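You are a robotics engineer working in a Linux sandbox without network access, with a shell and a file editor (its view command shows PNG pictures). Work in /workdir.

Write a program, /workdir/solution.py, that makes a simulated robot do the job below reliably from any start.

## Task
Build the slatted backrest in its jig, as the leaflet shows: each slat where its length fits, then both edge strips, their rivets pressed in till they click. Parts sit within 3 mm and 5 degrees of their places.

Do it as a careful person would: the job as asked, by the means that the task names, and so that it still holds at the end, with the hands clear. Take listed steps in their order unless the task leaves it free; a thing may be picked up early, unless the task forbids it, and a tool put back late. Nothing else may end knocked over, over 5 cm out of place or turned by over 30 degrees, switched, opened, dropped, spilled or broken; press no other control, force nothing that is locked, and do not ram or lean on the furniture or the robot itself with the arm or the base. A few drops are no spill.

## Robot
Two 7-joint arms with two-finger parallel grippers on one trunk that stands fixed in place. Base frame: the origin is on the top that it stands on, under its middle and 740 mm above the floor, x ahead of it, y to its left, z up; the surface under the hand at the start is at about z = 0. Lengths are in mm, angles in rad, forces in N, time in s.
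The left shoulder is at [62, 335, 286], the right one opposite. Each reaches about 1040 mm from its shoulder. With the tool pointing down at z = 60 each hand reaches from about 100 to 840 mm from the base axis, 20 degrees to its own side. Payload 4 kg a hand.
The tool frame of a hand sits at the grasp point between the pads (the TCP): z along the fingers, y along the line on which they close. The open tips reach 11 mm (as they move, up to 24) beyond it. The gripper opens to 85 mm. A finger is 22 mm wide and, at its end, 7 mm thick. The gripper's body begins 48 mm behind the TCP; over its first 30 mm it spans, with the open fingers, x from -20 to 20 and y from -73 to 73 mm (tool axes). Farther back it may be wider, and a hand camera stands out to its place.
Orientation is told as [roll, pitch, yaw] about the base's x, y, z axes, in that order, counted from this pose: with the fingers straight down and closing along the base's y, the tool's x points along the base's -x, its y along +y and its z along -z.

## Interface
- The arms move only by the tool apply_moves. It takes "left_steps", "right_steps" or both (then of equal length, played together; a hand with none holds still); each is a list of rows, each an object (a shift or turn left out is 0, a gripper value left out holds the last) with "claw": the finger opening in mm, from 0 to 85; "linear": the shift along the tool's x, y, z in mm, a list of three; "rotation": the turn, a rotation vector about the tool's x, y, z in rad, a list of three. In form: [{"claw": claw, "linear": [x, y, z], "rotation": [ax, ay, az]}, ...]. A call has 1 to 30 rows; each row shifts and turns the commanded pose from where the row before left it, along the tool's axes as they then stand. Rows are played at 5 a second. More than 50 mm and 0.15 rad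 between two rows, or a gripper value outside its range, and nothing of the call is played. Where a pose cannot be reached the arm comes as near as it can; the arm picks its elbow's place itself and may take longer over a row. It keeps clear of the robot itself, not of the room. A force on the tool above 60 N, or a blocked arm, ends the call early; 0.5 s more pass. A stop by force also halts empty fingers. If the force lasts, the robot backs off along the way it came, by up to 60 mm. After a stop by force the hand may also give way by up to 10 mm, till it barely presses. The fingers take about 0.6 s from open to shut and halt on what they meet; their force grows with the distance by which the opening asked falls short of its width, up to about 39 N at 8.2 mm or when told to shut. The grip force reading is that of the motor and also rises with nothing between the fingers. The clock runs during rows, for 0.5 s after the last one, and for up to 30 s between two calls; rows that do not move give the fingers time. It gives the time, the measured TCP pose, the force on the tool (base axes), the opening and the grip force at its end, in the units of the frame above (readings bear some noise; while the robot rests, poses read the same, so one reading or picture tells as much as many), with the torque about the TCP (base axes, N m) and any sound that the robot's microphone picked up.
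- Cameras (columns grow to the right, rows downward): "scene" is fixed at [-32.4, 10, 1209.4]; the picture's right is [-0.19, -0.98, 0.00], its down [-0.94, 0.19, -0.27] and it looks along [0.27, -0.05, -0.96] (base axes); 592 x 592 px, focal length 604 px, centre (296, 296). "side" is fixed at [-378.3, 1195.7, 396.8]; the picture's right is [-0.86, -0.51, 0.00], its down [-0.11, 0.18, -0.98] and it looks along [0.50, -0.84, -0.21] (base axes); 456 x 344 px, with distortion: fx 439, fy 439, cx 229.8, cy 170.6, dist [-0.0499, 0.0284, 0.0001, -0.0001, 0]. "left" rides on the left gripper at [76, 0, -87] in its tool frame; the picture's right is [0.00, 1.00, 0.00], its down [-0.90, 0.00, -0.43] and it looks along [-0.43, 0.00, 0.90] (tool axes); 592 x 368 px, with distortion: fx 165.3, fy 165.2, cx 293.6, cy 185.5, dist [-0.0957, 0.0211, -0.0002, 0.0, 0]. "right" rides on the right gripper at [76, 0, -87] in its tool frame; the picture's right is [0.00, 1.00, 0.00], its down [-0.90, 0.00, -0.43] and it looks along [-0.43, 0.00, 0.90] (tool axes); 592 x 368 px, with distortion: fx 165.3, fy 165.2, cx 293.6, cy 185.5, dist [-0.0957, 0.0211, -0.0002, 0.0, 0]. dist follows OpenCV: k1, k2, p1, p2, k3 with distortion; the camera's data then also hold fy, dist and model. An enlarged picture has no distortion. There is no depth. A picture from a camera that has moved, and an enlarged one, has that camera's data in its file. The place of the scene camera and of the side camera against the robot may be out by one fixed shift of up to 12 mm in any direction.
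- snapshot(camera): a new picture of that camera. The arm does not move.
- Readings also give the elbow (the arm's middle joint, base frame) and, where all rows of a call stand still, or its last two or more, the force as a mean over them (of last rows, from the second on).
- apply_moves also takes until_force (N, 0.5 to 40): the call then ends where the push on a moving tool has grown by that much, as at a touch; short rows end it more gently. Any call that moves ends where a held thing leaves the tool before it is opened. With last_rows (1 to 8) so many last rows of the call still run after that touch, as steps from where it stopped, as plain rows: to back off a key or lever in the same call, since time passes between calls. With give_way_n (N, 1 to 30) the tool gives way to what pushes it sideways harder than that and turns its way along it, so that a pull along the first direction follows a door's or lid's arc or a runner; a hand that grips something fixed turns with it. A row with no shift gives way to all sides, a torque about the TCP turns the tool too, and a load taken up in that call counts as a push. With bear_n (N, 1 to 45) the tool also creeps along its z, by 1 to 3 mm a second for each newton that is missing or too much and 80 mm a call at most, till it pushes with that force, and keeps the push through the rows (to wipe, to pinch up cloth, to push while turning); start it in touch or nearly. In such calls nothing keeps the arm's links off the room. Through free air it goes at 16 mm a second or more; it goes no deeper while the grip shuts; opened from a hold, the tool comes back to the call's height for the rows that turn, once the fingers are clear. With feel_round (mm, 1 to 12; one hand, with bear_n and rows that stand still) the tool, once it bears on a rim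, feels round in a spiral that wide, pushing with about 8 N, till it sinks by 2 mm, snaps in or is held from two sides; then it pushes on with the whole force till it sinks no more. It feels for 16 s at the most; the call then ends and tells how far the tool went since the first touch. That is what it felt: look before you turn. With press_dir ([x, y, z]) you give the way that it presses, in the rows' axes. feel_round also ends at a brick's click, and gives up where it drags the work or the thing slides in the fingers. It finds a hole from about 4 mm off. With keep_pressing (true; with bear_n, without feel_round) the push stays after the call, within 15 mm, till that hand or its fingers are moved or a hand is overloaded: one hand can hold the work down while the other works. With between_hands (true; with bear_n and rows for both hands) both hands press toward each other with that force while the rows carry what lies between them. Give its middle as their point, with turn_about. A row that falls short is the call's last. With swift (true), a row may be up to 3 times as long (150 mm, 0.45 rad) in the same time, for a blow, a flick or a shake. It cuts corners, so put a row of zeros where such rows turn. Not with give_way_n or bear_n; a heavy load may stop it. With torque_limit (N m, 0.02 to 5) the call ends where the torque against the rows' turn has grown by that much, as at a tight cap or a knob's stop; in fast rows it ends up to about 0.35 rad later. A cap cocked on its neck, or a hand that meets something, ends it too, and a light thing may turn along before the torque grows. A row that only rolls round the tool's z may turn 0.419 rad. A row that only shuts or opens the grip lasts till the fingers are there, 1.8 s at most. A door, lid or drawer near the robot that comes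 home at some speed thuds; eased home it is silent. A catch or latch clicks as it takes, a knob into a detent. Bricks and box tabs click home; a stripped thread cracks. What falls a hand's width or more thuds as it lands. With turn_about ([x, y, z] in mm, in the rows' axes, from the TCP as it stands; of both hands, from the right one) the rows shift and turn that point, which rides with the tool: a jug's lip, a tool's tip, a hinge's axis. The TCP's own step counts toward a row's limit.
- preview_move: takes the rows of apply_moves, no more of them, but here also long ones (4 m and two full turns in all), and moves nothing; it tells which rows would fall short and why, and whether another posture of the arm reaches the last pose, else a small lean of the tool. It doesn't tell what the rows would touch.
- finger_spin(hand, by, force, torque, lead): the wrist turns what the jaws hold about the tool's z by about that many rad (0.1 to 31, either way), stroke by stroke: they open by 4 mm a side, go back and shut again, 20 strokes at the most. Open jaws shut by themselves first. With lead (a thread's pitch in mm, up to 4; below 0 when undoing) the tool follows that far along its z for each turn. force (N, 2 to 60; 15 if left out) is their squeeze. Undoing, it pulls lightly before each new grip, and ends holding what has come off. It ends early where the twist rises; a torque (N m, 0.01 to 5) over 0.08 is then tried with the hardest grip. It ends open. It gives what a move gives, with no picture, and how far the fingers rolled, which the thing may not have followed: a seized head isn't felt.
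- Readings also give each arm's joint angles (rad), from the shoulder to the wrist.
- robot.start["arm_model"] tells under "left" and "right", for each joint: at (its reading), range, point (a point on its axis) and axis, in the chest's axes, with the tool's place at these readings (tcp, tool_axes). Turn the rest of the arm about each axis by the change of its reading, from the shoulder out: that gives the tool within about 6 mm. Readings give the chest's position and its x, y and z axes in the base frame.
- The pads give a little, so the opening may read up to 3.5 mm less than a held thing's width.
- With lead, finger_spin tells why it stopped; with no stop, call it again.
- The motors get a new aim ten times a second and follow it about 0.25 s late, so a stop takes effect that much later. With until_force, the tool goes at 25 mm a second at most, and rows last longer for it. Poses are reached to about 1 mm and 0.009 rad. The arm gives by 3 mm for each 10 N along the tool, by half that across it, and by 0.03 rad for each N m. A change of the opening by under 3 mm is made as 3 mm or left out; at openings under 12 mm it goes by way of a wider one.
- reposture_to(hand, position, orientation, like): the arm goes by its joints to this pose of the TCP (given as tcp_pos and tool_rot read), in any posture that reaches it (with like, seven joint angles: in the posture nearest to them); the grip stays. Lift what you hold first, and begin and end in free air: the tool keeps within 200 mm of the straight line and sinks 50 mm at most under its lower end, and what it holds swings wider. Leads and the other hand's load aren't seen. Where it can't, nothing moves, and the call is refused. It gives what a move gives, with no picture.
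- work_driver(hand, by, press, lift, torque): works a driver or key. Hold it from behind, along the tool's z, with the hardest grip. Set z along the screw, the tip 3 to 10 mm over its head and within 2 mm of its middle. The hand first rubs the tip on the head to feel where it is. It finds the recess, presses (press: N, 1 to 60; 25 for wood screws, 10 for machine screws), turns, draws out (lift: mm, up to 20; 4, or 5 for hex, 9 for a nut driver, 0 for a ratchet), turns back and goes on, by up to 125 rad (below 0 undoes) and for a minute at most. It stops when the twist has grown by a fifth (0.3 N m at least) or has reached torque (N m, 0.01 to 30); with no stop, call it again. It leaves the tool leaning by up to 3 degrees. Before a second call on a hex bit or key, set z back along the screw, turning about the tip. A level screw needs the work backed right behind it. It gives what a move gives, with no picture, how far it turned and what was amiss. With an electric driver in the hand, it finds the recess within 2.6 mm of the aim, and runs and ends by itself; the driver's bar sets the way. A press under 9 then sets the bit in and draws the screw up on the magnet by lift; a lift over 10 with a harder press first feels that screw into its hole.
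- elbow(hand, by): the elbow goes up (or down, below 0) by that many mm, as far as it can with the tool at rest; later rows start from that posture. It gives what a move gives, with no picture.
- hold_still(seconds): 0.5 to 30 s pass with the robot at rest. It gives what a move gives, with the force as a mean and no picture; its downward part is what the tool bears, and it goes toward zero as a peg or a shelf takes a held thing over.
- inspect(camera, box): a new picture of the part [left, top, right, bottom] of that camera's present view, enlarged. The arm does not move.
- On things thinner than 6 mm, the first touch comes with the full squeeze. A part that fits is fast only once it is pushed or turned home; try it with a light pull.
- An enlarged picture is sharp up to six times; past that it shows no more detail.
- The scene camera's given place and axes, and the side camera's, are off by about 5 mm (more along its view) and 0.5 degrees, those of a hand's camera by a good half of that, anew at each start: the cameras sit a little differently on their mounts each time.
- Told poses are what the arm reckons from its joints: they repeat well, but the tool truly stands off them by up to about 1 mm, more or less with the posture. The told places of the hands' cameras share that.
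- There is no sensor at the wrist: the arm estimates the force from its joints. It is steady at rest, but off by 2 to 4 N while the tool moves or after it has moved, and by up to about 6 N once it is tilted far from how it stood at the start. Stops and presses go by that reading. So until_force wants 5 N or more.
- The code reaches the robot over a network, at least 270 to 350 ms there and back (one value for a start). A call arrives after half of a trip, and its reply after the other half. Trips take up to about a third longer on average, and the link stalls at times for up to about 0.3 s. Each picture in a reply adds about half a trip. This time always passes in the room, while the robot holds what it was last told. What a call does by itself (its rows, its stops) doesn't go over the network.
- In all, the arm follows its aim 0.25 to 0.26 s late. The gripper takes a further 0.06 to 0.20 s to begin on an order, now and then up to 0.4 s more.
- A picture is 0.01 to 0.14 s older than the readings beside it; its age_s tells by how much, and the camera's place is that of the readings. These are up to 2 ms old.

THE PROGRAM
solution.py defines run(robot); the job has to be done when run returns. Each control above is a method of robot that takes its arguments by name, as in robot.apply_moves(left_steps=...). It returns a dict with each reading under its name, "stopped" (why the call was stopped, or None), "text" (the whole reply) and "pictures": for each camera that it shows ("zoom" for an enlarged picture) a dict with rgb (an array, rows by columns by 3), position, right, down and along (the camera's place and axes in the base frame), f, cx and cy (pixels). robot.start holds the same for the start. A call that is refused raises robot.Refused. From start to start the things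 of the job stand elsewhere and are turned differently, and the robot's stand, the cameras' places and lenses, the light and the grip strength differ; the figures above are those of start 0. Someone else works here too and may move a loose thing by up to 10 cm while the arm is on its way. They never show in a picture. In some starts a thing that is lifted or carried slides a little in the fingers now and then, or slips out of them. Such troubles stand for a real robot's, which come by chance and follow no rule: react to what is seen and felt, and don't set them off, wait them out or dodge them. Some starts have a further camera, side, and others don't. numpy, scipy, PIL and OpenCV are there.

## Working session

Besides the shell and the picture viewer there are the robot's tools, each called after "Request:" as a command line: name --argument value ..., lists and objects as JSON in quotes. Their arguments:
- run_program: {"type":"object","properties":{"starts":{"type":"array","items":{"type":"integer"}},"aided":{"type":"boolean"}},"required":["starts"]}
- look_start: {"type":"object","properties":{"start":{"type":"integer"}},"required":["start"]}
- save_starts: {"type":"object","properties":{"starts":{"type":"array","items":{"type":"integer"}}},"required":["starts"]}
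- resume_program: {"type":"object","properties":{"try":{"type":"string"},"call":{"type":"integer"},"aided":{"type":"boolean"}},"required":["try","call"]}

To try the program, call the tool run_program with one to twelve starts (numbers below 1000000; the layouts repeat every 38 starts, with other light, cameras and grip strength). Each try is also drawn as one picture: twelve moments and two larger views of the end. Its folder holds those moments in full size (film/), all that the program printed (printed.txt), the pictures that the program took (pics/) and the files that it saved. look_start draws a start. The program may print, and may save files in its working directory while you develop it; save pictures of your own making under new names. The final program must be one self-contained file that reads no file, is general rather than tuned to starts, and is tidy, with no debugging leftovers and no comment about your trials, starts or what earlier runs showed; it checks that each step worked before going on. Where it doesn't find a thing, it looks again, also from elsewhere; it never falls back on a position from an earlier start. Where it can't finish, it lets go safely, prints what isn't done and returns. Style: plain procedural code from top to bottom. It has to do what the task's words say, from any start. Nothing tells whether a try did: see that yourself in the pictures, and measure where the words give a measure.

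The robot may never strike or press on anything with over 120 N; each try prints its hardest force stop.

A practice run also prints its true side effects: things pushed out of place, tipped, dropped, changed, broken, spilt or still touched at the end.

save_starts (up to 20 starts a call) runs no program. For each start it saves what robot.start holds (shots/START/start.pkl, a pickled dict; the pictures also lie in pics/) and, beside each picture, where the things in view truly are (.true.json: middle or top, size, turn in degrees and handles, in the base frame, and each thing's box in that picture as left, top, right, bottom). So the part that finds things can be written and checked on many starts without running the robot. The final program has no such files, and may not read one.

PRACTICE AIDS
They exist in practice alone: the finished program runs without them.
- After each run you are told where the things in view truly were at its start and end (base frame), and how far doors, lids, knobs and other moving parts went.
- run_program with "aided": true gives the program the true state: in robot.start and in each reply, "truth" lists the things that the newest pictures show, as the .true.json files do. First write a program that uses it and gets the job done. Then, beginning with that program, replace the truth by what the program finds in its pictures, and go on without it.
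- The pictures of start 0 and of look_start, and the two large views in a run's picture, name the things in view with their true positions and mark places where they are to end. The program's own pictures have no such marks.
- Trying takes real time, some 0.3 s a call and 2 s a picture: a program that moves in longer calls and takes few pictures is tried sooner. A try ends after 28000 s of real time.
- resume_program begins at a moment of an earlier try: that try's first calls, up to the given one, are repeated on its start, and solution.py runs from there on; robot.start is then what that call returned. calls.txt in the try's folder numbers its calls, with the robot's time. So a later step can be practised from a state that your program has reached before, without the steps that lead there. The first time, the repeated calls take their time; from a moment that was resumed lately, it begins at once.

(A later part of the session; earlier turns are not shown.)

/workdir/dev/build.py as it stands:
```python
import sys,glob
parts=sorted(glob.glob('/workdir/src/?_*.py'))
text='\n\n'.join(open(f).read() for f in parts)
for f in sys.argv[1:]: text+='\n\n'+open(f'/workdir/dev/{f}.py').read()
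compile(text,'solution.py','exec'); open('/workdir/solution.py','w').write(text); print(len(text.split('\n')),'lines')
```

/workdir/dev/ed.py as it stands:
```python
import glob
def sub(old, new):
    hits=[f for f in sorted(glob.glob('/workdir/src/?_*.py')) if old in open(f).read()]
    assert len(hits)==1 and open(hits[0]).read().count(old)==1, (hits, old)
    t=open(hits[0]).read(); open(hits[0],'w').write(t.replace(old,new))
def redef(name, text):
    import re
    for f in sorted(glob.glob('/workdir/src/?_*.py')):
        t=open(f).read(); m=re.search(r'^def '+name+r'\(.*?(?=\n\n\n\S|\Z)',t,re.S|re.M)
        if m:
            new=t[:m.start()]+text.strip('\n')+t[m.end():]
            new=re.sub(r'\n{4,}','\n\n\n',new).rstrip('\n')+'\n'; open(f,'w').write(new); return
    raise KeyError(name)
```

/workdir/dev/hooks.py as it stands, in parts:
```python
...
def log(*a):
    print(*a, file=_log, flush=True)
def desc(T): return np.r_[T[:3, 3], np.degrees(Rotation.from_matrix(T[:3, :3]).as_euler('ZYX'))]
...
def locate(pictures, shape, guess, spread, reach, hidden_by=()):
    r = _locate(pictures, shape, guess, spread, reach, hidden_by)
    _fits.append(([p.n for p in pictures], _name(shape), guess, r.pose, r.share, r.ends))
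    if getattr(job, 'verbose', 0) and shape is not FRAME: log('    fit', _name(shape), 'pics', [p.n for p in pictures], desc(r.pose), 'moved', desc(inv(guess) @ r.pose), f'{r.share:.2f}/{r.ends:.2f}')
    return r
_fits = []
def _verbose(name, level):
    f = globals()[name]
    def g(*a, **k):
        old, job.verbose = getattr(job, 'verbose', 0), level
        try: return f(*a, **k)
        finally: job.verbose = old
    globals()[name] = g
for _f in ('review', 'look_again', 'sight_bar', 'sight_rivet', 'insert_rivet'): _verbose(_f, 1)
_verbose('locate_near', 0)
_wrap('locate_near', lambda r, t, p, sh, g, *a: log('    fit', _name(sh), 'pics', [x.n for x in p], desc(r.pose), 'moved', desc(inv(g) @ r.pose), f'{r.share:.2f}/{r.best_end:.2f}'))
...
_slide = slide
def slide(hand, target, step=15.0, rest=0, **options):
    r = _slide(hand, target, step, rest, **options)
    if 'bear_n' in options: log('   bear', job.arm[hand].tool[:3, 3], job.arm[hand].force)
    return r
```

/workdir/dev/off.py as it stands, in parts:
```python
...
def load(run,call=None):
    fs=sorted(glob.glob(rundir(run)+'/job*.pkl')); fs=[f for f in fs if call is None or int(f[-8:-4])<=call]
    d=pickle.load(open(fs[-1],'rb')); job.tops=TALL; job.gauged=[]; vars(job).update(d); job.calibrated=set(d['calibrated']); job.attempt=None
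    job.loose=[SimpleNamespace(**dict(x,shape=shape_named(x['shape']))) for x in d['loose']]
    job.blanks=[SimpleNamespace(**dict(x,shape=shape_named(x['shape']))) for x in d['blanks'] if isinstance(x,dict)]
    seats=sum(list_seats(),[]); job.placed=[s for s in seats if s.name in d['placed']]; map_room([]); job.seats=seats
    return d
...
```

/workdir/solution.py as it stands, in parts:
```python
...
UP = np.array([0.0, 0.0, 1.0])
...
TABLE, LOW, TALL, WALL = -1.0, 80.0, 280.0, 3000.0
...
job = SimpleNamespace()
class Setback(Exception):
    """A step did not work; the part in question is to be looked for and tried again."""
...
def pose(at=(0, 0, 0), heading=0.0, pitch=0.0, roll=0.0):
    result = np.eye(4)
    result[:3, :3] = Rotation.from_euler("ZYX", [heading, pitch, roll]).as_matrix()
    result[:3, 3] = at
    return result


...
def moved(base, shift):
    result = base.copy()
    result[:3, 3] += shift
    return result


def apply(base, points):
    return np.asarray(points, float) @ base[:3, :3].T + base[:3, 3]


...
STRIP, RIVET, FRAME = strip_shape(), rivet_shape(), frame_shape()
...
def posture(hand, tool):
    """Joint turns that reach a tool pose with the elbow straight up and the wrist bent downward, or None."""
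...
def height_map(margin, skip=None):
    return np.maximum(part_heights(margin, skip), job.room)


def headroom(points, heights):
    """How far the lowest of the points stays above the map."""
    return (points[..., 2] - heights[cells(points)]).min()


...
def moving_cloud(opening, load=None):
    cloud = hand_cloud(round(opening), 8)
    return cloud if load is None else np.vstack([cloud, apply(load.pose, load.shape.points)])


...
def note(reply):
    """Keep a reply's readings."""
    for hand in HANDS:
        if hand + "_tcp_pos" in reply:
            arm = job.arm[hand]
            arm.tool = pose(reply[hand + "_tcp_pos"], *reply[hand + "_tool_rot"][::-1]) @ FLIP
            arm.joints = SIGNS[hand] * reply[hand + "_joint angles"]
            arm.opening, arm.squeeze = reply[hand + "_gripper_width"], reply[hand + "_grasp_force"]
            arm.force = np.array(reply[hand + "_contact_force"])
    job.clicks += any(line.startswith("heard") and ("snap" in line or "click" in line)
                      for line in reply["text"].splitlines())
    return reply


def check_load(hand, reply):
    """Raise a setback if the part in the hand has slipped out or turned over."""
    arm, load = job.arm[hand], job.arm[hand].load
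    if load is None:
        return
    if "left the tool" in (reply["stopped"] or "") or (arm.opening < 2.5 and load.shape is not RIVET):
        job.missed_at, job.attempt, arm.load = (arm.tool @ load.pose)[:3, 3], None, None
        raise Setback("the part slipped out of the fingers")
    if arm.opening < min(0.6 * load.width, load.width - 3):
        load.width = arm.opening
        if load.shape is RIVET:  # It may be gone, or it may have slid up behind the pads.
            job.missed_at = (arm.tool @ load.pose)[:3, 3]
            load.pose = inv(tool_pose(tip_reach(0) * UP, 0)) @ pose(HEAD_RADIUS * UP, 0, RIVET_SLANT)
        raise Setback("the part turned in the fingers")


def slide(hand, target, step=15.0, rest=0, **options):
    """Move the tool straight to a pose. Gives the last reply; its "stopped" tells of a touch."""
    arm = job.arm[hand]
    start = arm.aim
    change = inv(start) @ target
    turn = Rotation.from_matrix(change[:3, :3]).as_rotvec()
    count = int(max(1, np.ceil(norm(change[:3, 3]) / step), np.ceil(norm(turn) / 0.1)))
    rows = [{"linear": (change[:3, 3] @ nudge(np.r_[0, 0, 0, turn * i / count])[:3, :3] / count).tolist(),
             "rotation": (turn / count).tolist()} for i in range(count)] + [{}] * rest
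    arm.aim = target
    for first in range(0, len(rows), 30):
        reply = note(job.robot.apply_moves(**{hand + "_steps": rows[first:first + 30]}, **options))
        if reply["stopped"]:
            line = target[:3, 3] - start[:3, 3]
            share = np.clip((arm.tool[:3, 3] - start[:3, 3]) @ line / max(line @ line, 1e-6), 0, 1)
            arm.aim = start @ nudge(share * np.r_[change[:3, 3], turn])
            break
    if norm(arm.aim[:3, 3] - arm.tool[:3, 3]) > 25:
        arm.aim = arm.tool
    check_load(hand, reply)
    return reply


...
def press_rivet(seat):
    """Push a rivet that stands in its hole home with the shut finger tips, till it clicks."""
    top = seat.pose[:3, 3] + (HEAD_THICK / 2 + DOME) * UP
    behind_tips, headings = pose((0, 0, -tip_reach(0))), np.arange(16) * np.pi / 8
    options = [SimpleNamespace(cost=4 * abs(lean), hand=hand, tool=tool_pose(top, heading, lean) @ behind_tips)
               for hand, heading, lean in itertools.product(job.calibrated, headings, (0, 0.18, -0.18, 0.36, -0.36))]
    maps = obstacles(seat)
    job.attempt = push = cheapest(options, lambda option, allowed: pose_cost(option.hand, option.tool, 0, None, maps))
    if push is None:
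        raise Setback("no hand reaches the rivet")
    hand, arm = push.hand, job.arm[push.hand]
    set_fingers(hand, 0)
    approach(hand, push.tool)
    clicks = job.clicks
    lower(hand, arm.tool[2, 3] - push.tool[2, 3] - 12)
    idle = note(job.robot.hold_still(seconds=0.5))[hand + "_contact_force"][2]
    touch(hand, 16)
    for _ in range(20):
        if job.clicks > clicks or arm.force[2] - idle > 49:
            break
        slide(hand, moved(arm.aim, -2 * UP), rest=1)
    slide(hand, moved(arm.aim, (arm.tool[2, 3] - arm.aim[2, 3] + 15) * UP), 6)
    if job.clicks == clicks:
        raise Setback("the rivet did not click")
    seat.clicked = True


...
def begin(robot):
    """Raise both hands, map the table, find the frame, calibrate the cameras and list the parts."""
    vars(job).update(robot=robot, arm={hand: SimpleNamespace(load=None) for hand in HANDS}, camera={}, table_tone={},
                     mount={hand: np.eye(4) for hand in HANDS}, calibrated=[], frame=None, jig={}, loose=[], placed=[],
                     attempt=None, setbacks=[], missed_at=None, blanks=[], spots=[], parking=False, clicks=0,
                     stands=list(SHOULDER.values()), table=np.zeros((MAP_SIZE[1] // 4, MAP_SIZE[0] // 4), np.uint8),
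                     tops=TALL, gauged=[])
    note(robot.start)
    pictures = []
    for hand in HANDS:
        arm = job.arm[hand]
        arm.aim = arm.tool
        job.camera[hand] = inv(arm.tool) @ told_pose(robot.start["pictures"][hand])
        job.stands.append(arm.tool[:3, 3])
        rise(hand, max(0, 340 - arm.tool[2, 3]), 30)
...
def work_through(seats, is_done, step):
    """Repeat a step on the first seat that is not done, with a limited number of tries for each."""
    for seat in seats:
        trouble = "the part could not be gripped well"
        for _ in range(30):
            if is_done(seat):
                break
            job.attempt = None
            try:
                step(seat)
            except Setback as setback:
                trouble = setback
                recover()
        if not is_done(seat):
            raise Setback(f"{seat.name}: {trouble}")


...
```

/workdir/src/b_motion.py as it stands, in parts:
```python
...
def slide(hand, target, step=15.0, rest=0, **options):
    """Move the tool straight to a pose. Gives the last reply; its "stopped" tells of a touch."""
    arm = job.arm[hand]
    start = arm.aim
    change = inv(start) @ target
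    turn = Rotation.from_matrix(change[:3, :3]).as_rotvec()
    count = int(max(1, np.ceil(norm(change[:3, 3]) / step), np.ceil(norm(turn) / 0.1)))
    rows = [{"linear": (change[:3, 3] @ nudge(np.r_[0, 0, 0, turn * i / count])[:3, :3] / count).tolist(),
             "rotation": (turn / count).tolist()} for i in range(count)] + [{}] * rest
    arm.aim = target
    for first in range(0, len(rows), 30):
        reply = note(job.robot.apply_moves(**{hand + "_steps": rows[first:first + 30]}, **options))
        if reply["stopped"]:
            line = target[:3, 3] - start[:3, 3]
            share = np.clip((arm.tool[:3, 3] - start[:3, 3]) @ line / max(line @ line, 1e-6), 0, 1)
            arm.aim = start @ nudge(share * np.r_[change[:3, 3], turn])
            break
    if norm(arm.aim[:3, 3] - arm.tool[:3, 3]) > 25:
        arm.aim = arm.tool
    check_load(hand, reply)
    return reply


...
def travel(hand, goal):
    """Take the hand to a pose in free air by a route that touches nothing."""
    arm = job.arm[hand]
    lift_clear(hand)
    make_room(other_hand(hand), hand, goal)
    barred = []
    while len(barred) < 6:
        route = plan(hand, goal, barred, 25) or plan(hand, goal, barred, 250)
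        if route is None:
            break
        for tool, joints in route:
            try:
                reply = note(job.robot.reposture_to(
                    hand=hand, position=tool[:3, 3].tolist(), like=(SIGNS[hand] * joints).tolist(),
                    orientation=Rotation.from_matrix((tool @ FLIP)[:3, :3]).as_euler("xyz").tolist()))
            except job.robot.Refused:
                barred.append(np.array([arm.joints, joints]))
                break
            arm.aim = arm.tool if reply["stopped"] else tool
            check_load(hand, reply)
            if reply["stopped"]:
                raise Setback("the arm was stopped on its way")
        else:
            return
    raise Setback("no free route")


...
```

```bash
cd /workdir; cat src/d_find.py | sed -n 1,330p
```

```text
# ---------------------------------------------------------------------------------- looking round

def cheapest(options, judge):
    """The option with the least sum of its own cost and the judge's; the judge's None rules it out."""
    best, least = None, np.inf
    for option in sorted(options, key=lambda option: option.cost):
        if option.cost >= least:
            break
        extra = judge(option, least - option.cost)
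        if extra is not None and option.cost + extra < least:
            best = option
            best.total = least = option.cost + extra
    return best


def look(points, height, hands=HANDS, wish=lambda tool, eye: 0.0, showing=None):
    """Take a camera above some points and photograph them, or others. wish gives each pose a further cost."""
    points = np.atleast_2d(points)
    centre = points.mean(0)
    slants = [np.zeros(3)] + [size * towards(k * np.pi / 4) for size in (0.22, 0.45, 0.7) for k in range(8)]
    options = []
    for heading, lean in itertools.product(np.arange(16) * np.pi / 8, (0, 0.3, -0.3, 0.6, -0.6)):
        upright = tool_pose((0, 0, 0), heading, lean)
        for slant in slants:
            eye = centre + height * (UP + slant)
            x, y, z = ((points - eye) @ upright[:3, :3]).T
            if (x > -0.45 * z).all() and (x < 0.3 * z).all() and (abs(y) < 1.2 * z).all():
                tool = moved(upright, eye - upright[:3, :3] @ CAMERA_AT)
                cost = 3 * norm(slant) + 0.5 * abs(lean) + wish(tool, eye)
                options += [SimpleNamespace(cost=cost, hand=hand, tool=tool) for hand in hands]
    heights = travel_map()

    def judge(option, allowed):
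        arm, joints = job.arm[option.hand], posture(option.hand, option.tool)
        if joints is None:
            return None
        cost = strain(joints) + 0.3 * abs(joints - arm.joints).max() + setbacks_at(option.hand, option.tool)
        cloud = moving_cloud(arm.opening)
        if cost < allowed and headroom(apply(option.tool, cloud), heights) > 3:
            return None if hover_over(option.hand, option.tool, cloud, heights) is None else cost
        return None

    for _ in range(3):
        view = cheapest(options, judge)
        if view is None:
            break
        try:
            travel(view.hand, view.tool)
            return photograph(view.hand, points if showing is None else showing)
        except Setback:
            job.setbacks.append(view)
    raise Setback("no camera gets a view there")


def setbacks_at(hand, tool):
    """A cost for poses like those at which something went wrong before."""
    return sum(2.5 for old in job.setbacks if old.hand == hand and norm(old.tool[:3, 3] - tool[:3, 3]) < 30
               and norm(old.tool[:3, :3] - tool[:3, :3]) < 0.5)


def look_twice(points, height, showing=None):
    """Two pictures of some points from directions that differ enough to tell heights."""
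    first = look(points, height, job.calibrated, showing=showing)
    before = first.told[:3, 3]
    second = look(points, height, [first.hand],
                  lambda tool, eye: 30 * max(0, 0.42 - norm(eye - before) / height), showing)
    return [first, second]


def from_above(picture, image, z):
    """An image laid on a 4 mm grid of the map, as if all that it shows lay at the height z."""
    xs, ys = np.meshgrid(*(start + np.arange(0, size, 4) for start, size in zip(MAP_ORIGIN, MAP_SIZE)))
    places = project(picture, np.dstack([xs, ys, np.full(xs.shape, z)]))
    return sample((image * picture.open).astype(np.float32), places)


def map_room(pictures):
    """Mark as obstacles all places where neither table nor a known part has been seen."""
    for picture in pictures:
        seen = (from_above(picture, picture.colours["table"], 0) > 0.6).astype(np.uint8)
        job.table |= cv2.morphologyEx(seen, cv2.MORPH_OPEN, disc(2))
    job.table |= (part_heights(10)[::4, ::4] > 0).astype(np.uint8)
    labels, _ = ndimage.label(cv2.morphologyEx(job.table, cv2.MORPH_CLOSE, disc(4)))
    sizes = np.bincount(labels.ravel())
    free = (labels > 0) & (sizes[labels] > 0.15 * sizes[1:].max())
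    inside = np.vstack([np.argwhere(free)[:, ::-1]]
                       + [(place[:2] + ring(150, 16)[:, :2] - MAP_ORIGIN) / 4 for place in job.stands])
    inside = fill(np.zeros_like(job.table), np.vstack([inside, inside * [0, 1]])) > 0
    # Obstacles may lean back a little from their foot, as a leaflet on its stand does.
    depth = np.cumsum(~free, 1)
    depth -= np.maximum.accumulate(depth * free, 1)
    room = np.where(inside, np.where(free, TABLE, np.minimum(20 + 16 * depth, job.tops)), WALL).astype(np.float32)
    for place, radius in POSTS:
        fill(room, (ring(radius, 16)[:, :2] + place - MAP_ORIGIN) / 4, TALL)
    job.room, job.room_for_links = (
        cv2.resize(cv2.dilate(room, disc(margin / 4)), MAP_SIZE, interpolation=cv2.INTER_NEAREST)
        for margin in (8, LINK_RADIUS + 4))


def gauge_obstacles(point):
    """Look at a point from all sides. Obstacles near it end below the lines along which the table is seen."""
    near = fill(np.zeros_like(job.table), (ring(220, 16) + point - [*MAP_ORIGIN, 0])[:, :2] / 4)
    for side in ring(300, 8):
        with contextlib.suppress(Setback):
            picture = look(point, 427, job.calibrated, lambda tool, eye: norm((eye - point - side)[:2]) / 25,
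                           point + ring(260, 8))
            clear = np.maximum(picture.colours["table"], 1 - uncovered(picture, job.loose))
            for z in (*range(20, 100, 8), 120, 160, 200):
                seen = cv2.morphologyEx(near & (from_above(picture, clear, z) > 0.6), cv2.MORPH_OPEN, disc(1))
                job.tops = np.minimum(job.tops, np.where(seen, z, TALL))
            map_room([picture])


def scan_table(x, height):
    """Pictures of the table in bands across the robot's reach, taken from about the line at x."""
    ys = MAP_ORIGIN[1] + np.flatnonzero((job.room[:, 400:900] < 0).any(1))
    low, high = np.clip((-900, 700) if job.frame is None else job.frame[1, 3] + np.array([-520, 440]),
                        ys.min() + 110, ys.max() - 110)
    pictures = []
    for y in np.linspace(low, high, 2 + int((high - low) / 195)):
        try:
            pictures.append(look([[x - 350, y, 0], [x + 350, y, 0]], height, [HANDS[int(y > 0)]]))
        except Setback:
            continue
        map_room(pictures[-1:])
    return pictures


# ------------------------------------------------------------------------ the frame and the cameras

def find_frame(pictures):
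    """Search the pictures for the grey trapezoid with the jig's wood inside it."""
    seen = np.maximum(sum(from_above(picture, 1, FRAME_HEIGHT) for picture in pictures), 1)
    grey = sum(from_above(p, p.colours["dark"] + p.colours["slat"], FRAME_HEIGHT) for p in pictures) / seen
    wood = sum(from_above(p, p.colours["wood"], FRAME_HEIGHT) for p in pictures) / seen
    matches = []
    for heading in np.radians(np.arange(0, 360, 3)):
        outer, inner, middle = (fill(np.zeros((121, 121), np.float32),
                                     60 + apply(pose(heading=heading), frame_outline(inset, 0))[:, :2] / 4)
                                for inset in (2, 24, 45))
        band = outer - inner
        score = cv2.filter2D(grey, -1, band / band.sum()) + cv2.filter2D(wood, -1, middle / middle.sum())
        _, best, _, place = cv2.minMaxLoc(score)
        matches.append((best, heading, place))
    score, heading, place = max(matches)
    guess = pose([*(MAP_ORIGIN + 4 * np.array(place)), FRAME_HEIGHT], heading)
    nearest = min(pictures, key=lambda picture: norm(picture.told[:3, 3] - guess[:3, 3]))
    return locate([nearest], FRAME, guess, (6, 6, 3, 1e-3, 1e-3, 0.03), 10).pose if score > 1.4 else None


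def calibrate(hand):
    """Measure how a hand's camera sits on its mount, from its pads and three views of the frame."""
    set_fingers(hand, 30)
    points = apply(job.frame, ring(25, 4))
    azimuth = heading_of(job.frame[:3, 3] - SHOULDER[hand])
    pictures = []
    for spin in sorted((-1.9, 0, 1.9), key=lambda spin: spin * np.sign(job.arm[hand].joints[6]), reverse=True):
        pictures.append(look(points, 250, [hand],
                             lambda tool, eye: 2 * abs(wrap(heading_of(tool[:3, 0]) - azimuth + spin)),
                             apply(job.frame, frame_outline(0, 0))))
    close_up = photograph(hand, apply(job.arm[hand].tool, pad_shape(30).edges[:, :3]), 15)
    job.mount[hand], job.frame = fit_mount(pictures, close_up)
    job.jig[hand] = job.frame
    job.calibrated.append(hand)


def fit_mount(pictures, close_up):
    """The camera's true pose against its told one, and the frame's pose. Each view may be a little off."""
    level = pose([*job.frame[:2, 3], FRAME_HEIGHT + TABLE / 2], heading_of(job.frame[:3, 0]))

    def frame_at(changes):
        return level @ pose(changes[6:9], changes[9])

    def view(k):
        return lambda changes: (inv(moved(pictures[k].told, changes[10 + 3 * k:13 + 3 * k]) @ nudge(changes))
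                                @ frame_at(changes))

    def pad_view(changes):
        return inv(close_up.told @ nudge(changes)) @ close_up.tool @ np.diag([1, 1 + changes[-1], 1, 1])

    sights = [(picture, FRAME, picture.open, view(k)) for k, picture in enumerate(pictures)]
    spread = [5, 5, 9] + [0.007] * 3 + [8, 8, 0.3, 0.02] + [0.3] * 9 + [0.04]
    changes, _, hits = fit_outlines(sights, spread, (16, 14, 12, 10, 8, 6, 4, 3, 2, 1.5, 1, 0.6))
    if hits.mean() < 0.55:
        raise Setback("the frame's outline does not fit the pictures")
    sights.append((close_up, pad_shape(close_up.opening), np.ones_like(close_up.open), pad_view))
    changes, _, _ = fit_outlines(sights, spread, (2.5, 2, 1.5, 1, 0.6, 0.6), changes)
    return nudge(changes), frame_at(changes)


def sight_frame(pictures, hidden_by):
    """Measure the frame anew within its play in the jig. Shadows look like its lips, so several places are tried."""
    jig, fits = job.jig[pictures[0].hand], []
    shifts = sorted(1.3 * box(range(-2, 3), range(-2, 3), [0]), key=norm)[:21]
    for guess in [job.frame] + [moved(jig, shift) for shift in shifts]:
        fit = locate(pictures, FRAME, guess, (1, 1, 0.5, 0.002, 0.002, 0.004), 1.2, hidden_by)
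        if norm(fit.pose[:2, 3] - jig[:2, 3]) < 4 and fit.share > 0.5:
            fits.append(fit)
            if fit.share > 0.88 and fit.hits >= max(other.hits for other in fits):
                break
    if not fits:
        return job.frame
    fit = max(fits, key=lambda fit: fit.hits * fit.share * np.exp(-sum(norm(fit.pose[:2, 3] - known[:2, 3]) ** 2
                                                                       for known in (jig, job.frame)) / 32))
    job.frame = pose([*fit.pose[:2, 3], job.frame[2, 3]], heading_of(fit.pose[:3, 0]))
    for seat in job.placed:
        seat.pose = job.frame @ seat.local
    return fit.pose


# --------------------------------------------------------------------------------- the loose parts

def patches(picture, mask, z, thinnest):
    """The whole patches of a mask that are thick enough, each as points at the height z."""
    scale = picture.f / (picture.told[2, 3] - z)
    labels, _ = ndimage.label(cv2.morphologyEx(mask, cv2.MORPH_OPEN, disc(max(1, thinnest / 2 * scale))))
    cut = set(labels[cv2.erode(picture.open, disc(2)) == 0])
    found = []
    for label in set(np.flatnonzero(np.bincount(labels.ravel()) > 35 * scale ** 2)) - cut - {0}:
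        points = ground_points(picture, np.argwhere(labels == label)[:, ::-1], z)
        centre, sides, angle = cv2.minAreaRect(points[:, :2].astype(np.float32))
        if job.room[cells(np.array(centre))] < WALL:
            found.append(SimpleNamespace(points=points, centre=np.r_[centre, z], length=max(sides), width=min(sides),
                                         heading=np.radians(angle + 90 * (sides[1] > sides[0]))))
    return found


def over_table(picture, mask, z):
    """The part of a mask that does not lie on obstacles."""
    mask = mask.copy()
    mask[mask > 0] = job.room[cells(ground_points(picture, np.argwhere(mask)[:, ::-1], z))] < 0
    return mask


def bar_colour(picture, shape):
    return picture.colours["blue" if shape is STRIP else "slat"]


def bar_patches(picture, shape):
    """The patches that have the size and colour of a bar like a shape."""
    z = min(shape.height, 15)
    mask = (bar_colour(picture, shape) > 0.5) & uncovered(picture, same_colour(shape, job.placed))
    return [patch for some in (mask, over_table(picture, mask, z)) for patch in patches(picture, some, z, 2)
            if 190 < patch.length < 340 and 6 < patch.width < 50]


def rolls_of(shape):
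    """The ways up in which a bar can lie."""
    return (0, np.pi / 2) if shape is STRIP else (0, np.pi / 2, np.pi, -np.pi / 2)


def resting(shape, where, heights):
    """A shape's pose raised or lowered till it stands on the map."""
    return moved(where, (TABLE / -2 - headroom(apply(where, shape.points), heights)) * UP)


def on_table(shape, where):
    return moved(where, (0.3 - apply(where, shape.points)[:, 2].min()) * UP)


def evidence(picture, shape, known):
    """Per pixel: 1 for a bar's colour that no known part explains, below 0 for other colours, else 0."""
    scale, own = picture.f / picture.told[2, 3], bar_colour(picture, shape)
    fresh = (own > 0.5) & picture.open
    for thing in same_colour(shape, known):
        fresh &= 1 - silhouette(picture, thing.shape.pieces, thing.pose, 0.6 + scale)
    too_wide = cv2.dilate(cv2.morphologyEx(fresh, cv2.MORPH_OPEN, disc(26 * scale)), disc(6 * scale))
    other = np.clip(1 - 2 * own, 0, 1) * (1 - 0.5 * picture.colours["dark"]) * picture.open
    return (over_table(picture, fresh & (1 - too_wide), 20) - other).astype(np.float32)


def coverage(picture, image, shape, poses):
    """For each of a bar's poses, the sum of an image over its silhouette; ones give about 1 from above."""
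    points, normals, views = shape.skin[:, :3], shape.skin[:, 3:], view_of(picture) @ poses
    seen = points @ views[:, :3, :3].transpose(0, 2, 1) + views[:, None, :3, 3]
    facing = -(points * normals).sum(1) - np.einsum("ni,nij->nj", views[:, :3, 3], views[:, :3, :3]) @ normals.T
    areas = np.maximum(facing, 0) / np.maximum(norm(seen, axis=2), 50)
    return 2.7 * (sample(image, pixels(picture, seen)) * areas).mean(1)


def hunt(pictures, shape, others):
    """Seek a bar that lies anyhow, even across others: breed poses till they cover the most evidence.

    Gives the best pose for each way up, best first, each with its score.
    """
    rng, heights = np.random.default_rng(0), np.maximum(heights_with(others), job.room)
    images = [evidence(picture, shape, others + job.placed) for picture in pictures]
    seeds = np.vstack([ground_points(picture, np.argwhere(image > 0)[:, ::-1], rng.uniform(5, 70, (image > 0).sum()))
                       for picture, image in zip(pictures, images)] + [job.frame[:3, 3]])

    def poses(rows):
        result = np.tile(np.eye(4), (len(rows), 1, 1))
        result[:, :3, :3], result[:, :3, 3] = Rotation.from_euler("ZYX", rows[:, 3:]).as_matrix(), rows[:, :3]
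        return result @ pose((0, 0, -0.6 * shape.height))

    def scores(where):
        points = shape.skin[:, :3] @ where[:, :3, :3].transpose(0, 2, 1) + where[:, None, :3, 3]
        halves = np.array_split(points[..., 2] - heights[cells(points)], 2, axis=1)
        unrest = sum(np.maximum(abs(half.min(1)) - 2.5, 0) for half in halves)
        return sum(coverage(*pair, shape, where) for pair in zip(pictures, images)) - np.minimum(0.015 * unrest, 0.6)

    found = []
    for roll in rolls_of(shape):
        rows = np.c_[rng.choice(seeds, 8000), rng.uniform(0, np.pi, 8000), rng.normal([0, roll], 0.1, (8000, 2))]
        rows[:, :3] -= poses(rows)[:, :3, 0] * rng.uniform(-0.5, 0.5, (8000, 1)) * shape.length
        for size in np.geomspace(1, 0.03, 40):
            best = rows[np.argsort(-scores(poses(rows)))[:25]]
            parents, first, second = (rng.choice(best, 200) for _ in range(3))
            alike = norm((first - second)[:, :3], axis=1, keepdims=True) < 60
            scatter = size * rng.normal(0, [6, 6, 6, 0.05, 0.05, 0.15], (200, 6))
            children = parents + 0.6 * alike * (first - second) + scatter
            children[:, 5] = np.clip(children[:, 5], roll - 0.6, roll + 0.6)
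            rows = np.vstack([best, children])
        where = poses(best[:1])
        found.append(SimpleNamespace(shape=shape, pose=where[0], score=scores(where)[0], share=0.5, ends=0.0))
    return sorted(found, key=lambda thing: -thing.score)


def missing_slats():
    return [slat for slat in SLATS if all(seat.shape is not slat for seat in job.placed)] or SLATS


def slat_of_length(length):
    return min(missing_slats(), key=lambda slat: abs(slat.length - length))


def is_sure(fit):
    return fit.share > 0.72 and fit.ends > 0.6
```

```bash
cd /workdir; for f in runs/04[2-9]*/log.txt runs/05*/log.txt; do n=$(grep -c "hardest press\|passed its limit\|was blocked" $f); [ $n -gt 0 ] && echo $f $n && grep "hardest press\|passed its limit\|was blocked" $f | head -2 | cut -c1-260; done; grep -n "slide(\|steer(\|lower(\|touch(\|rise(" src/d_find.py; sed -n 330,585p src/d_find.py | grep -n "def "
```

```text
runs/042_start57/log.txt 1
   reply 1302.4 ['heard: snap', 'stopped in row 2 (left hand): the force on the tool passed its limit at 60 N (the readings are from after the stop); the commanded pose is now the measured one']
runs/046_start66/log.txt 2
   reply 708.6 ['stopped in row 3 (left hand): the arm was blocked (hand on something outside); the commanded pose is now the measured one']
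   reply 712.2 ['stopped (left hand): the arm was blocked (hand on something outside); the commanded pose is now the measured one']
runs/050_start173/log.txt 1
   reply 792.4 ['stopped (left hand): the force on the tool passed its limit at 68 N (the readings are from after the stop); the commanded pose is now the measured one']
runs/054_start158/log.txt 257
   reply 1376.5 ['stopped in row 5 (right hand): the force on the tool passed its limit at 174 N (the readings are from after the stop); the commanded pose is now the measured one']
   reply 1378.4 ['stopped in row 3 (right hand): the force on the tool passed its limit at 69 N (the readings are from after the stop); the commanded pose is now the measured one']
2:def quality(fit):
6:def fit_slat(pictures, shape, guess, others):
8:    def refit(slat, where):
19:def fit_bar(pictures, shape, guesses, others):
36:def nearest_pictures(pictures, point):
43:def lies_at(thing, centre, heading):
51:def is_among(thing, things):
56:def heights_with(things):
63:def nearest_first(pictures, find):
69:def find_bars(pictures):
93:def find_parts(pictures):
108:def middle_of(thing):
112:def rivet_patches(picture, known):
128:def forget(thing):
132:def rivet_guesses(picture, near):
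154:def fit_in_hole(pictures, hole):
160:def fit_rivet(pictures, thing, heights):
179:def greyness(picture, thing):
184:def examine_rivet(thing, others):
190:def is_measured(fit):
195:def examine_bar(thing, others):
216:def examine(thing):
229:def search(shape):
234:    def candidates():
239:    def look_through(pictures):
```

```bash
cd /workdir; grep -n -B14 -A12 "708.6" runs/046_start66/log.txt | cut -c1-240
```

```text
278-   reply 665.0 ["stopped in row 8 (left hand): the force on the tool changed by as much as was asked; the commanded pose now lies on the row's line, as far along as the tool got"]
279-   touch True [ 471.4 -110.3   70.6] [ 2.2 -2.5  1.8]
280-    fit rivet pics [127] [ 467.03 -118.29   52.32 -116.92   89.56 -176.72] moved [-0.46 -0.25  0.53  0.02  0.45  0.  ] 1.00/1.00
281-    fit strip pics [127] [ 361.41 -141.48   23.6     9.58    0.01   -0.01] moved [-0.42 -1.22 -0.    0.09  0.01 -0.01] 0.84/0.96
282-   touch False [ 478.  -112.1   58.9] [ 1.2 -2.   1.3]
283-    fit rivet pics [128] [ 472.18 -122.16   35.89 -116.75   86.53 -116.75] moved [ 1.18  0.17 -0.13 -3.1   1.56 -0.04] 1.00/1.00
284-    fit rivet pics [128] [ 472.27 -122.1    38.34  141.62   87.07  141.62] moved [ 1.72  0.23 -0.04  1.82  2.3   0.04] 0.66/1.00
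285-    fit rivet pics [128] [ 472.44 -122.48   42.97  173.84   88.48  173.84] moved [ 0.1  -0.15  0.12  0.16  1.51  0.  ] 0.44/1.00
286-== rivet 2 pic 129 call 406 t 675.4
287- look left pic 129 [ 200.6  -172.9   115.1   -67.41    0.11  179.89] [-1.28  0.69 -0.02  1.51  0.02  0.94 -0.13] cpu 0.3 t 680.7
288- look left pic 130 [ 286.4  -173.1   114.5   -67.3     0.17  179.89] [-1.13  0.75 -0.03  1.39  0.02  1.    0.01] cpu 0.3 t 683.0
289-examined rivet [ 228.06 -247.28    8.3    87.48   17.04    1.47] 0.93/1.00 cpu 1.3
290-    fit rivet pics [131] [ 227.93 -247.45    8.04   87.74   16.47    1.54] moved [-0.09  0.11 -0.3   0.27 -0.56 -0.  ] 1.00/1.00
291-took rivet left cost 2.5/3.1 [ 228.33 -240.73   23.79  177.48    0.    180.  ] open 35 width 26.0 49.1 t 705.0
292:   reply 708.6 ['stopped in row 3 (left hand): the arm was blocked (hand on something outside); the commanded pose is now the measured one']
293-   reply 712.2 ['stopped (left hand): the arm was blocked (hand on something outside); the commanded pose is now the measured one']
294-!! travel Setback: the part turned in the fingers pic 132 t 712.2
295-!! set_down Setback: the part turned in the fingers pic 132 t 712.2
296-!!!! rivet 2 the part turned in the fingers pic 132 t 712.2
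297-  plan left [array([470., 239.,  90., -13.,   0., 180.]), array([465., 240.,  63.,  90.,   0., 180.])] 0.1
298-set down left cost 3.9/3.9 [465.  240.   24.9  90.    0.  180. ] open 0 [458.44 240.37  10.41   0.1   17.04   1.47] cpu 1.9 t 732.9
299-== rivet 2 pic 132 call 431 t 732.9
300- look left pic 132 [ 151.6  -151.2   110.1   -67.41   -0.11 -179.89] [-1.37  0.64 -0.02  1.64  0.02  0.86 -0.22] cpu 0.3 t 738.8
301- look left pic 133 [211.8  -90.5  109.8  -67.3   -0.23 180.  ] [-1.2   0.56 -0.03  1.8   0.02  0.78 -0.07] cpu 0.3 t 741.0
302-examined rivet [ 179.22 -220.98    7.78   -8.67   -0.63   -0.17] 0.99/1.00 cpu 1.2
303-    fit rivet pics [134] [ 179.62 -221.12    7.87   -8.2    -2.9    -0.19] moved [ 0.41 -0.08  0.08  0.46 -2.27 -0.01] 0.94/1.00
304-took rivet left cost 1.4/1.4 [ 182.76 -221.52   26.2    -8.67   17.19  180.  ] open 26 width 14.8 48.6 t 759.4
```

```bash
cd /workdir; cat > /tmp/e1.py <<'EOF'
exec(open('/workdir/dev/ed.py').read())
sub('''    fits = []
    for slant in (0, 0.25, -0.25, 0.5, -0.5):
        slid = arm.tool @ pose(arm.load.pose[:3, 3], 0, slant) @ pose(-arm.load.pose[:3, 3]) @ arm.load.pose
        fits.append(locate([picture], RIVET, slid, (1.5, 1.5, 1.5, 1e-6, 0.1, 0.1), 3))
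        if fits[-1].share > 0.75:
            break
    rivet = max(fits, key=lambda fit: fit.share)
    if rivet.share < 0.5:
        raise Setback("the rivet does not sit in the fingers as it should")
''','''    fits = []
    for shift, slant in itertools.product((0, 3, -3), (0, 0.25, -0.25, 0.5, -0.5)):
        turned = arm.tool @ pose(arm.load.pose[:3, 3], 0, slant) @ pose(-arm.load.pose[:3, 3]) @ arm.load.pose
        fits.append(locate([picture], RIVET, turned @ pose((shift, 0, 0)), (1.5, 1.5, 1.5, 1e-6, 0.1, 0.1), 3))
        # Slanting toward the camera or away from it gives much the same outline; the lesser turn is the likelier.
        fits[-1].share -= 0.3 * norm(fits[-1].pose[:3, 0] - guess[:3, 0])
    rivet = max(fits, key=lambda fit: fit.share)
    if rivet.share < 0.7:
        raise Setback("the rivet does not sit in the fingers as it should")
''')
sub('''def slide(hand, target, step=15.0''','''def check_move(hand, reply):
    """Raise a setback if a move has lost the part or was stopped, other than by a touch that was asked for."""
    check_load(hand, reply)
    if reply["stopped"] and "as was asked" not in reply["stopped"]:
        job.jolts += 1
        raise Setback("the arm was stopped on its way")


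def slide(hand, target, step=15.0''')
sub('''        arm.aim = arm.tool
    check_load(hand, reply)
    return reply
''','''        arm.aim = arm.tool
    check_move(hand, reply)
    return reply
''')
sub('''            check_load(hand, reply)
            if reply["stopped"]:
                raise Setback("the arm was stopped on its way")
''','''            check_move(hand, reply)
''')
sub('''    arm = job.arm[hand]
    slide(hand, tool, 8)
''','''    arm = job.arm[hand]
    if norm(tool[:3, :3] - arm.tool[:3, :3]) > 0.07:
        if posture(hand, tool) is None or headroom(apply(tool, moving_cloud(arm.opening)), height_map(1)) < 1:
            raise Setback("there is no room to turn the hand")
    slide(hand, tool, 8)
''')
sub('''    for _ in range(20):
        if job.clicks > clicks or arm.force[2] - idle > 49:
            break
        slide(hand, moved(arm.aim, -2 * UP), rest=1)
''','''    with contextlib.suppress(Setback):  # The click may come just as the force limit stops the arm.
        for _ in range(20):
            if job.clicks > clicks or arm.force[2] - idle > 49:
                break
            slide(hand, moved(arm.aim, -2 * UP), rest=1)
''')
sub('''                     tops=TALL, gauged=[])''','''                     tops=TALL, gauged=[], jolts=0)''')
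sub('''    """Repeat a step on the first seat that is not done, with a limited number of tries for each."""''','''    """Repeat a step on each seat till it is done; give up after many tries or once the arms were often stopped."""''')
sub('''            if is_done(seat):
                break
            job.attempt = None''','''            if is_done(seat) or job.jolts > 8:
                break
            job.attempt = None''')
EOF
python /tmp/e1.py; cat >> dev/hooks.py <<'EOF'
_steer = steer
def steer(hand, tool):
    a = norm(tool[:3, :3] - job.arm[hand].tool[:3, :3]) / 1.414
    if a > 0.045: log('   big turn', round(np.degrees(a), 1), desc(tool))
    try: _steer(hand, tool)
    except Setback as e:
        log('!! steer', e); raise
EOF
cat dev/resume.py; python dev/build.py && python dev/unused.py; awk 'length>120' solution.py | wc -l
```

```text
# python dev/resume.py RUN CALL : writes dev/_state.py (job state for resume_program)
import pickle,sys,glob,zlib,base64,re,numpy as np
from scipy.spatial.transform import Rotation
run,call=sys.argv[1],int(sys.argv[2])
d=pickle.load(open(f'/workdir/runs/{run}/job{call:04d}.pkl','rb'))
d['lens']={h:dict(d['lens'][h],rgb=np.zeros(np.shape(d['lens'][h]['rgb']),np.uint8)) for h in ('left','right')}
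if 'jig' not in d:
    d['jig']={}
    for h,v in re.findall(r'calibrated (\w+) .*frame \[(.*)\]',open(f'/workdir/runs/{run}/log.txt').read()):
        v=np.array(v.split(),float); T=np.eye(4); T[:3,:3]=Rotation.from_euler('ZYX',np.radians(v[3:])).as_matrix(); T[:3,3]=v[:3]; d['jig'][h]=T
d.setdefault('spots',[]); d.setdefault('tops',280.); d.setdefault('gauged',[]); d['call']=call
call=d['call']=max(int(l.split()[0]) for l in open(f'/workdir/runs/{run}/calls.txt') if l[0].isdigit() and float(l.split()[1])<=d['now']+0.01); print('resume at call',call)
blob=base64.b85encode(zlib.compress(pickle.dumps(d,4))).decode()
open('/workdir/dev/_state.py','w').write(f'''
import zlib as _z, base64 as _b
_S = _pk.loads(_z.decompress(_b.b85decode({blob!r})))
def _shape(n): return RIVET if n == 'rivet' else STRIP if n == 'strip' else SLATS[int(n[4])]
_list_seats = list_seats
def list_seats(): return _seats
_lay_all = lay_all
def lay_all(seats):
    if not all(s.name in _S['placed'] for s in seats): _lay_all(seats)
def begin(robot):
    global _seats
    robot.start['pictures'] = _S['lens']; _n[0] = _S['n']; _calls[0] = _S['call']
    vars(job).update({{k: v for k, v in _S.items() if k not in ('lens', 'n', 'call')}}, robot=robot, attempt=None)
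    job.loose = [SimpleNamespace(**dict(x, shape=_shape(x['shape']))) for x in _S['loose']]
    job.blanks = [SimpleNamespace(**dict(x, shape=_shape(x['shape']))) for x in _S['blanks'] if isinstance(x, dict)]
    _seats = _list_seats(); job.placed = [s for s in sum(_seats, []) if s.name in _S['placed']]
    for s in _seats[2]: s.clicked = s.name in _S.get('clicked', ())
    map_room([]); note(robot.hold_still(seconds=0.5))
''')
print(len(blob), 'bytes; placed', d['placed'])
2119 lines
unused global run
121
0
```

```bash
cd /workdir; cat > /tmp/e2.py <<'EOF'
exec(open('/workdir/dev/ed.py').read())
sub('''    check_load(hand, reply)
    if reply["stopped"] and "as was asked" not in reply["stopped"]:
        job.jolts += 1
''','''    arm, halted = job.arm[hand], reply["stopped"] and "as was asked" not in reply["stopped"]
    if halted or norm(arm.aim[:3, 3] - arm.tool[:3, 3]) > 25:
        arm.aim = arm.tool
    check_load(hand, reply)
    if halted:
        job.jolts += 1
''')
sub('''    if norm(arm.aim[:3, 3] - arm.tool[:3, 3]) > 25:
        arm.aim = arm.tool
    check_move(hand, reply)
''','''    check_move(hand, reply)
''')
sub('''            arm.aim = arm.tool if reply["stopped"] else tool
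''','''            arm.aim = tool
''')
EOF
python /tmp/e2.py; sed -i "s/d.setdefault('spots',\[\]);/d.setdefault('jolts',0); d.setdefault('spots',[]);/" dev/resume.py; python dev/resume.py 054_start158 436; python dev/build.py hooks _state
```

```text
resume at call 436
15074 bytes; placed ['slat 1', 'slat 2', 'slat 3', 'slat 4', 'slat 5', 'slat 6', 'slat 7', 'strip 1', 'strip 2']
2267 lines
```

Request:
resume_program --try "054_start158" --call 436

```text
start 158: the program ran to its end; ended at 1428 s after 312 calls; force stops 0; side effects: none; picture: runs/055_start158/film.png
truly, at the start (base frame, mm): back slat middle [309.0, 205.0, 14.0], turned -1.0 degrees; back slat middle [404.0, 268.0, 14.0], turned -1.0 degrees; back slat middle [323.0, 335.0, 14.0], turned -2.0 degrees; back slat middle [277.0, 384.0, 14.0], turned 0.0 degrees; back slat middle [430.0, -280.0, 14.0], turned 176.0 degrees; back slat middle [394.0, -347.0, 14.0], turned 0.0 degrees; back slat middle [276.0, -400.0, 14.0], turned -2.0 degrees; edge strip middle [221.0, 451.0, 4.0], turned -91.0 degrees; edge strip middle [345.0, -452.0, 4.0], turned -91.0 degrees; push rivet middle [82.0, -136.0, 8.0], turned -125.0 degrees; push rivet middle [192.0, -106.0, 8.0], turned 160.0 degrees; push rivet middle [186.0, -346.0, 8.0], turned -11.0 degrees; push rivet middle [249.0, -563.0, 8.0], turned -135.0 degrees; leaflet middle [626.0, 20.0, 133.0], turned -89.0 degrees; backrest frame middle [361.0, -15.0, 19.0], turned -90.0 degrees
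truly, at the end (base frame, mm): back slat middle [362.0, -15.0, 30.0], turned -90.0 degrees; back slat middle [278.0, -15.0, 30.0], turned -90.0 degrees; back slat middle [418.0, -15.0, 30.0], turned -90.0 degrees; back slat middle [334.0, -15.0, 30.0], turned -90.0 degrees; back slat middle [446.0, -15.0, 30.0], turned 90.0 degrees; back slat middle [306.0, -14.0, 30.0], turned 90.0 degrees; back slat middle [390.0, -15.0, 30.0], turned -90.0 degrees; edge strip middle [362.0, 110.0, 28.0], turned -100.0 degrees; edge strip middle [361.0, -140.0, 28.0], turned -80.0 degrees; push rivet middle [473.0, 91.0, 30.0], turned -74.0 degrees; push rivet middle [473.0, -121.0, 30.0], turned -82.0 degrees; push rivet middle [251.0, -159.0, 30.0], turned 130.0 degrees; push rivet middle [437.0, -112.0, 36.0], turned 147.0 degrees; arm pad middle [326.0, 520.0, 14.0], turned -90.0 degrees; trigger spring middle [236.0, 645.0, 10.0], turned -90.0 degrees; arm column middle [366.0, 685.0, 42.0], turned -90.0 degrees
The backrest is not finished (). Not done: rivet 1, rivet 2, rivet 3, rivet 4.
events rivet 4: slipped; rivet 4: slipped; rivet 4: slipped; rivet 4: does not lie where it was seen; rivet 4: does not lie where it was seen; rivet 4: does not lie where it was seen; rivet 4: does not lie where it was seen clicks 0 821 s real 57 cpu
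```

```bash
cd /workdir; grep -v "^    fit rivet\|look \|plan " runs/055_start158/log.txt | cut -c1-220 | tail -75
```

```text
   reply 819.8 ["stopped in row 12 (right hand): the force on the tool changed by as much as was asked; the commanded pose now lies on the row's line, as far along as the tool got"]
   touch True [ 472.4 -134.9   62.6] [-1.9 -0.5 -1.4]
== rivet 2 pic 142 call 474 t 822.8
examined rivet [  86.39 -141.72    7.89  126.45   -2.82    0.05] 0.97/1.00 cpu 1.3
took rivet left cost 1.2/1.2 [  85.82 -140.96   26.69  -53.55    0.    180.  ] open 26 width 14.8 39.4 t 855.8
set down left cost 4.3/4.6 [435.   270.    27.2  -90.   -20.05 180.  ] open 0 [434.85 262.11   9.85  89.89  17.06   0.16] cpu 2.8 t 875.8
== rivet 2 pic 145 call 494 t 875.8
examined rivet [ 188.68 -340.13    7.88 -119.73   -2.72    0.35] 1.00/1.00 cpu 1.1
took rivet left cost 2.0/2.0 [ 191.93 -334.44   26.26 -119.73  -31.51  180.  ] open 26 width 14.8 40.1 t 900.0
set down left cost 3.4/4.0 [315.   240.    27.11 120.   -11.46 180.  ] open 0 [315.21 239.66   9.29 119.75  17.28   0.53] cpu 1.7 t 923.0
== rivet 2 pic 148 call 513 t 923.0
examined rivet [314.13 240.99   8.31 119.46  17.32   0.44] 0.98/1.00 cpu 1.0
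took rivet right cost 0.7/0.9 [321.54 227.87  24.22 119.46 -48.68 180.  ] open 26 width 14.4 39.1 t 959.7
    fit strip pics [151] [ 361.61 -140.83   24.25    9.65    0.04    0.01] moved [-0.39 -0.24 -0.    0.18  0.04  0.01] 0.81/0.86
    fit strip pics [152] [ 361.9  -140.65   24.25    9.74    0.04    0.02] moved [-0.08 -0.11 -0.    0.27  0.04  0.02] 0.85/0.92
   reply 981.1 ["stopped in row 8 (right hand): the force on the tool changed by as much as was asked; the commanded pose now lies on the row's line, as far along as the tool got"]
   touch True [ 252.5 -147.8   74.6] [-0.3 -0.1  0.5]
    fit strip pics [153] [ 361.81 -140.69   24.25    9.68    0.05    0.  ] moved [-0.17 -0.14  0.    0.21  0.05  0.  ] 0.86/0.88
   touch False [ 245.7 -149.8   63.5] [1.4 0.9 0.9]
== rivet 3 pic 155 call 552 t 991.5
examined rivet [432.69 262.7    8.3   87.01  16.88  -0.68] 0.98/1.00 cpu 1.0
took rivet right cost 1.1/1.5 [432.02 249.88  26.06  87.01 -41.12 180.  ] open 26 width 14.4 39.3 t 1019.9
    fit strip pics [158] [362.71 110.25  24.25  -9.75  -0.02  -0.01] moved [-0.23  0.75  0.    0.11 -0.02 -0.01] 0.97/1.00
    fit strip pics [159] [362.61 110.32  24.25  -9.74  -0.01  -0.02] moved [-0.34  0.8  -0.    0.12 -0.01 -0.02] 0.96/1.00
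   reply 1043.5 ["stopped in row 7 (right hand): the force on the tool changed by as much as was asked; the commanded pose now lies on the row's line, as far along as the tool got"]
   touch True [466.3  81.1  71. ] [-2.2  3.7  2.1]
    fit strip pics [160] [362.87 109.94  24.25  -9.74  -0.08   0.02] moved [-0.02  0.48  0.    0.12 -0.08  0.02] 0.95/0.97
   touch False [473.1  78.   59. ] [-2.1  2.5  1.6]
== rivet 4 pic 162 call 586 t 1053.6
  part rivet [ 252.63 -561.66    6.95  170.74    0.      0.  ] 0.5 0.0
examined rivet [ 243.7  -560.57    7.85  -26.48   -2.      0.47] 0.99/1.00 cpu 1.0
took rivet right cost 1.0/1.5 [ 243.21 -560.33   26.66  -26.48    0.    180.  ] open 26 width 14.8 40.3 t 1112.0
   reply 1119.3 ['stopped (right hand): the held thing left the tool; the commanded pose is now the measured one']
!! travel Setback: the part slipped out of the fingers pic 171 t 1119.3
!! set_down Setback: the part slipped out of the fingers pic 171 t 1119.3
!!!! rivet 4 the part slipped out of the fingers pic 171 t 1119.3
== rivet 4 pic 171 call 614 t 1120.4
  part rivet [ 374.47 -454.95    6.95  136.05    0.      0.  ] 0.5 0.0
examined rivet [ 370.77 -451.24    5.7     4.24  -89.71   -4.24] 0.99/1.00 cpu 1.0
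took rivet right cost 1.4/1.6 [ 370.77 -451.24   25.98    4.24    0.    180.  ] open 26 width 14.8 39.9 t 1151.2
set down right cost 9.3/10.2 [ 495.   -300.     22.99  120.    -57.3   180.  ] open 0 [ 486.53 -284.82   12.08  -59.91  -32.88  175.5 ] cpu 2.8 t 1171.6
== rivet 4 pic 176 call 639 t 1171.6
examined rivet [ 492.22 -293.75    8.31  -59.71   17.5     0.09] 1.00/1.00 cpu 1.0
took rivet right cost 0.9/1.6 [ 485.23 -281.77   25.28  -59.71  -44.5   180.  ] open 26 width 14.4 39.5 t 1203.8
   refused reposture_to it found no way there; nothing moved
   reply 1210.5 ['stopped (right hand): the held thing left the tool; the commanded pose is now the measured one']
!! travel Setback: the part slipped out of the fingers pic 179 t 1210.5
!!!! rivet 4 the part slipped out of the fingers pic 179 t 1210.5
== rivet 4 pic 179 call 654 t 1210.5
  part rivet [ 379.25 -212.14   12.06  106.51    0.      0.  ] 0.47 0.0
examined rivet [ 378.08 -209.07    8.32   66.59  -24.56    0.35] 1.00/1.00 cpu 1.1
took rivet left cost 3.5/4.1 [ 378.45 -207.28   31.5   -90.19  -17.19 -180.  ] open 28 width 15.6 39.7 t 1246.0
   reply 1250.0 ['stopped (left hand): the held thing left the tool; the commanded pose is now the measured one']
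!! travel Setback: the part slipped out of the fingers pic 184 t 1250.0
!! set_down Setback: the part slipped out of the fingers pic 184 t 1250.0
!!!! rivet 4 the part slipped out of the fingers pic 184 t 1250.0
== rivet 4 pic 184 call 672 t 1250.0
  part rivet [ 441.02 -108.19   36.48    0.09    0.      0.  ] 0.35 0.0
!! examine Setback: the part does not lie where it was seen pic 188 t 1261.6
!!!! rivet 4 the part does not lie where it was seen pic 188 t 1261.6
== rivet 4 pic 188 call 680 t 1261.6
  part rivet [ 455.3  -105.82   36.48  173.55    0.      0.  ] 0.35 0.0
  part rivet [ 460.05 -106.09   36.48  165.54    0.      0.  ] 0.35 0.0
  part rivet [450.41 -89.15  42.04   0.06   0.     0.  ] 0.34 0.0
!! examine Setback: the part does not lie where it was seen pic 202 t 1339.6
!!!! rivet 4 the part does not lie where it was seen pic 202 t 1339.6
== rivet 4 pic 202 call 711 t 1339.6
  part rivet [ 454.88 -106.66   36.48  172.33    0.      0.  ] 0.35 0.0
  part rivet [ 460.22 -105.4    36.48  168.91    0.      0.  ] 0.35 0.0
  part rivet [450.15 -88.36  42.04   0.25   0.     0.  ] 0.34 0.0
!! examine Setback: the part does not lie where it was seen pic 216 t 1416.5
!!!! rivet 4 the part does not lie where it was seen pic 216 t 1416.5
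== rivet 4 pic 216 call 741 t 1416.5
!! examine Setback: the part does not lie where it was seen pic 218 t 1422.0
!!!! rivet 4 the part does not lie where it was seen pic 218 t 1422.0
```

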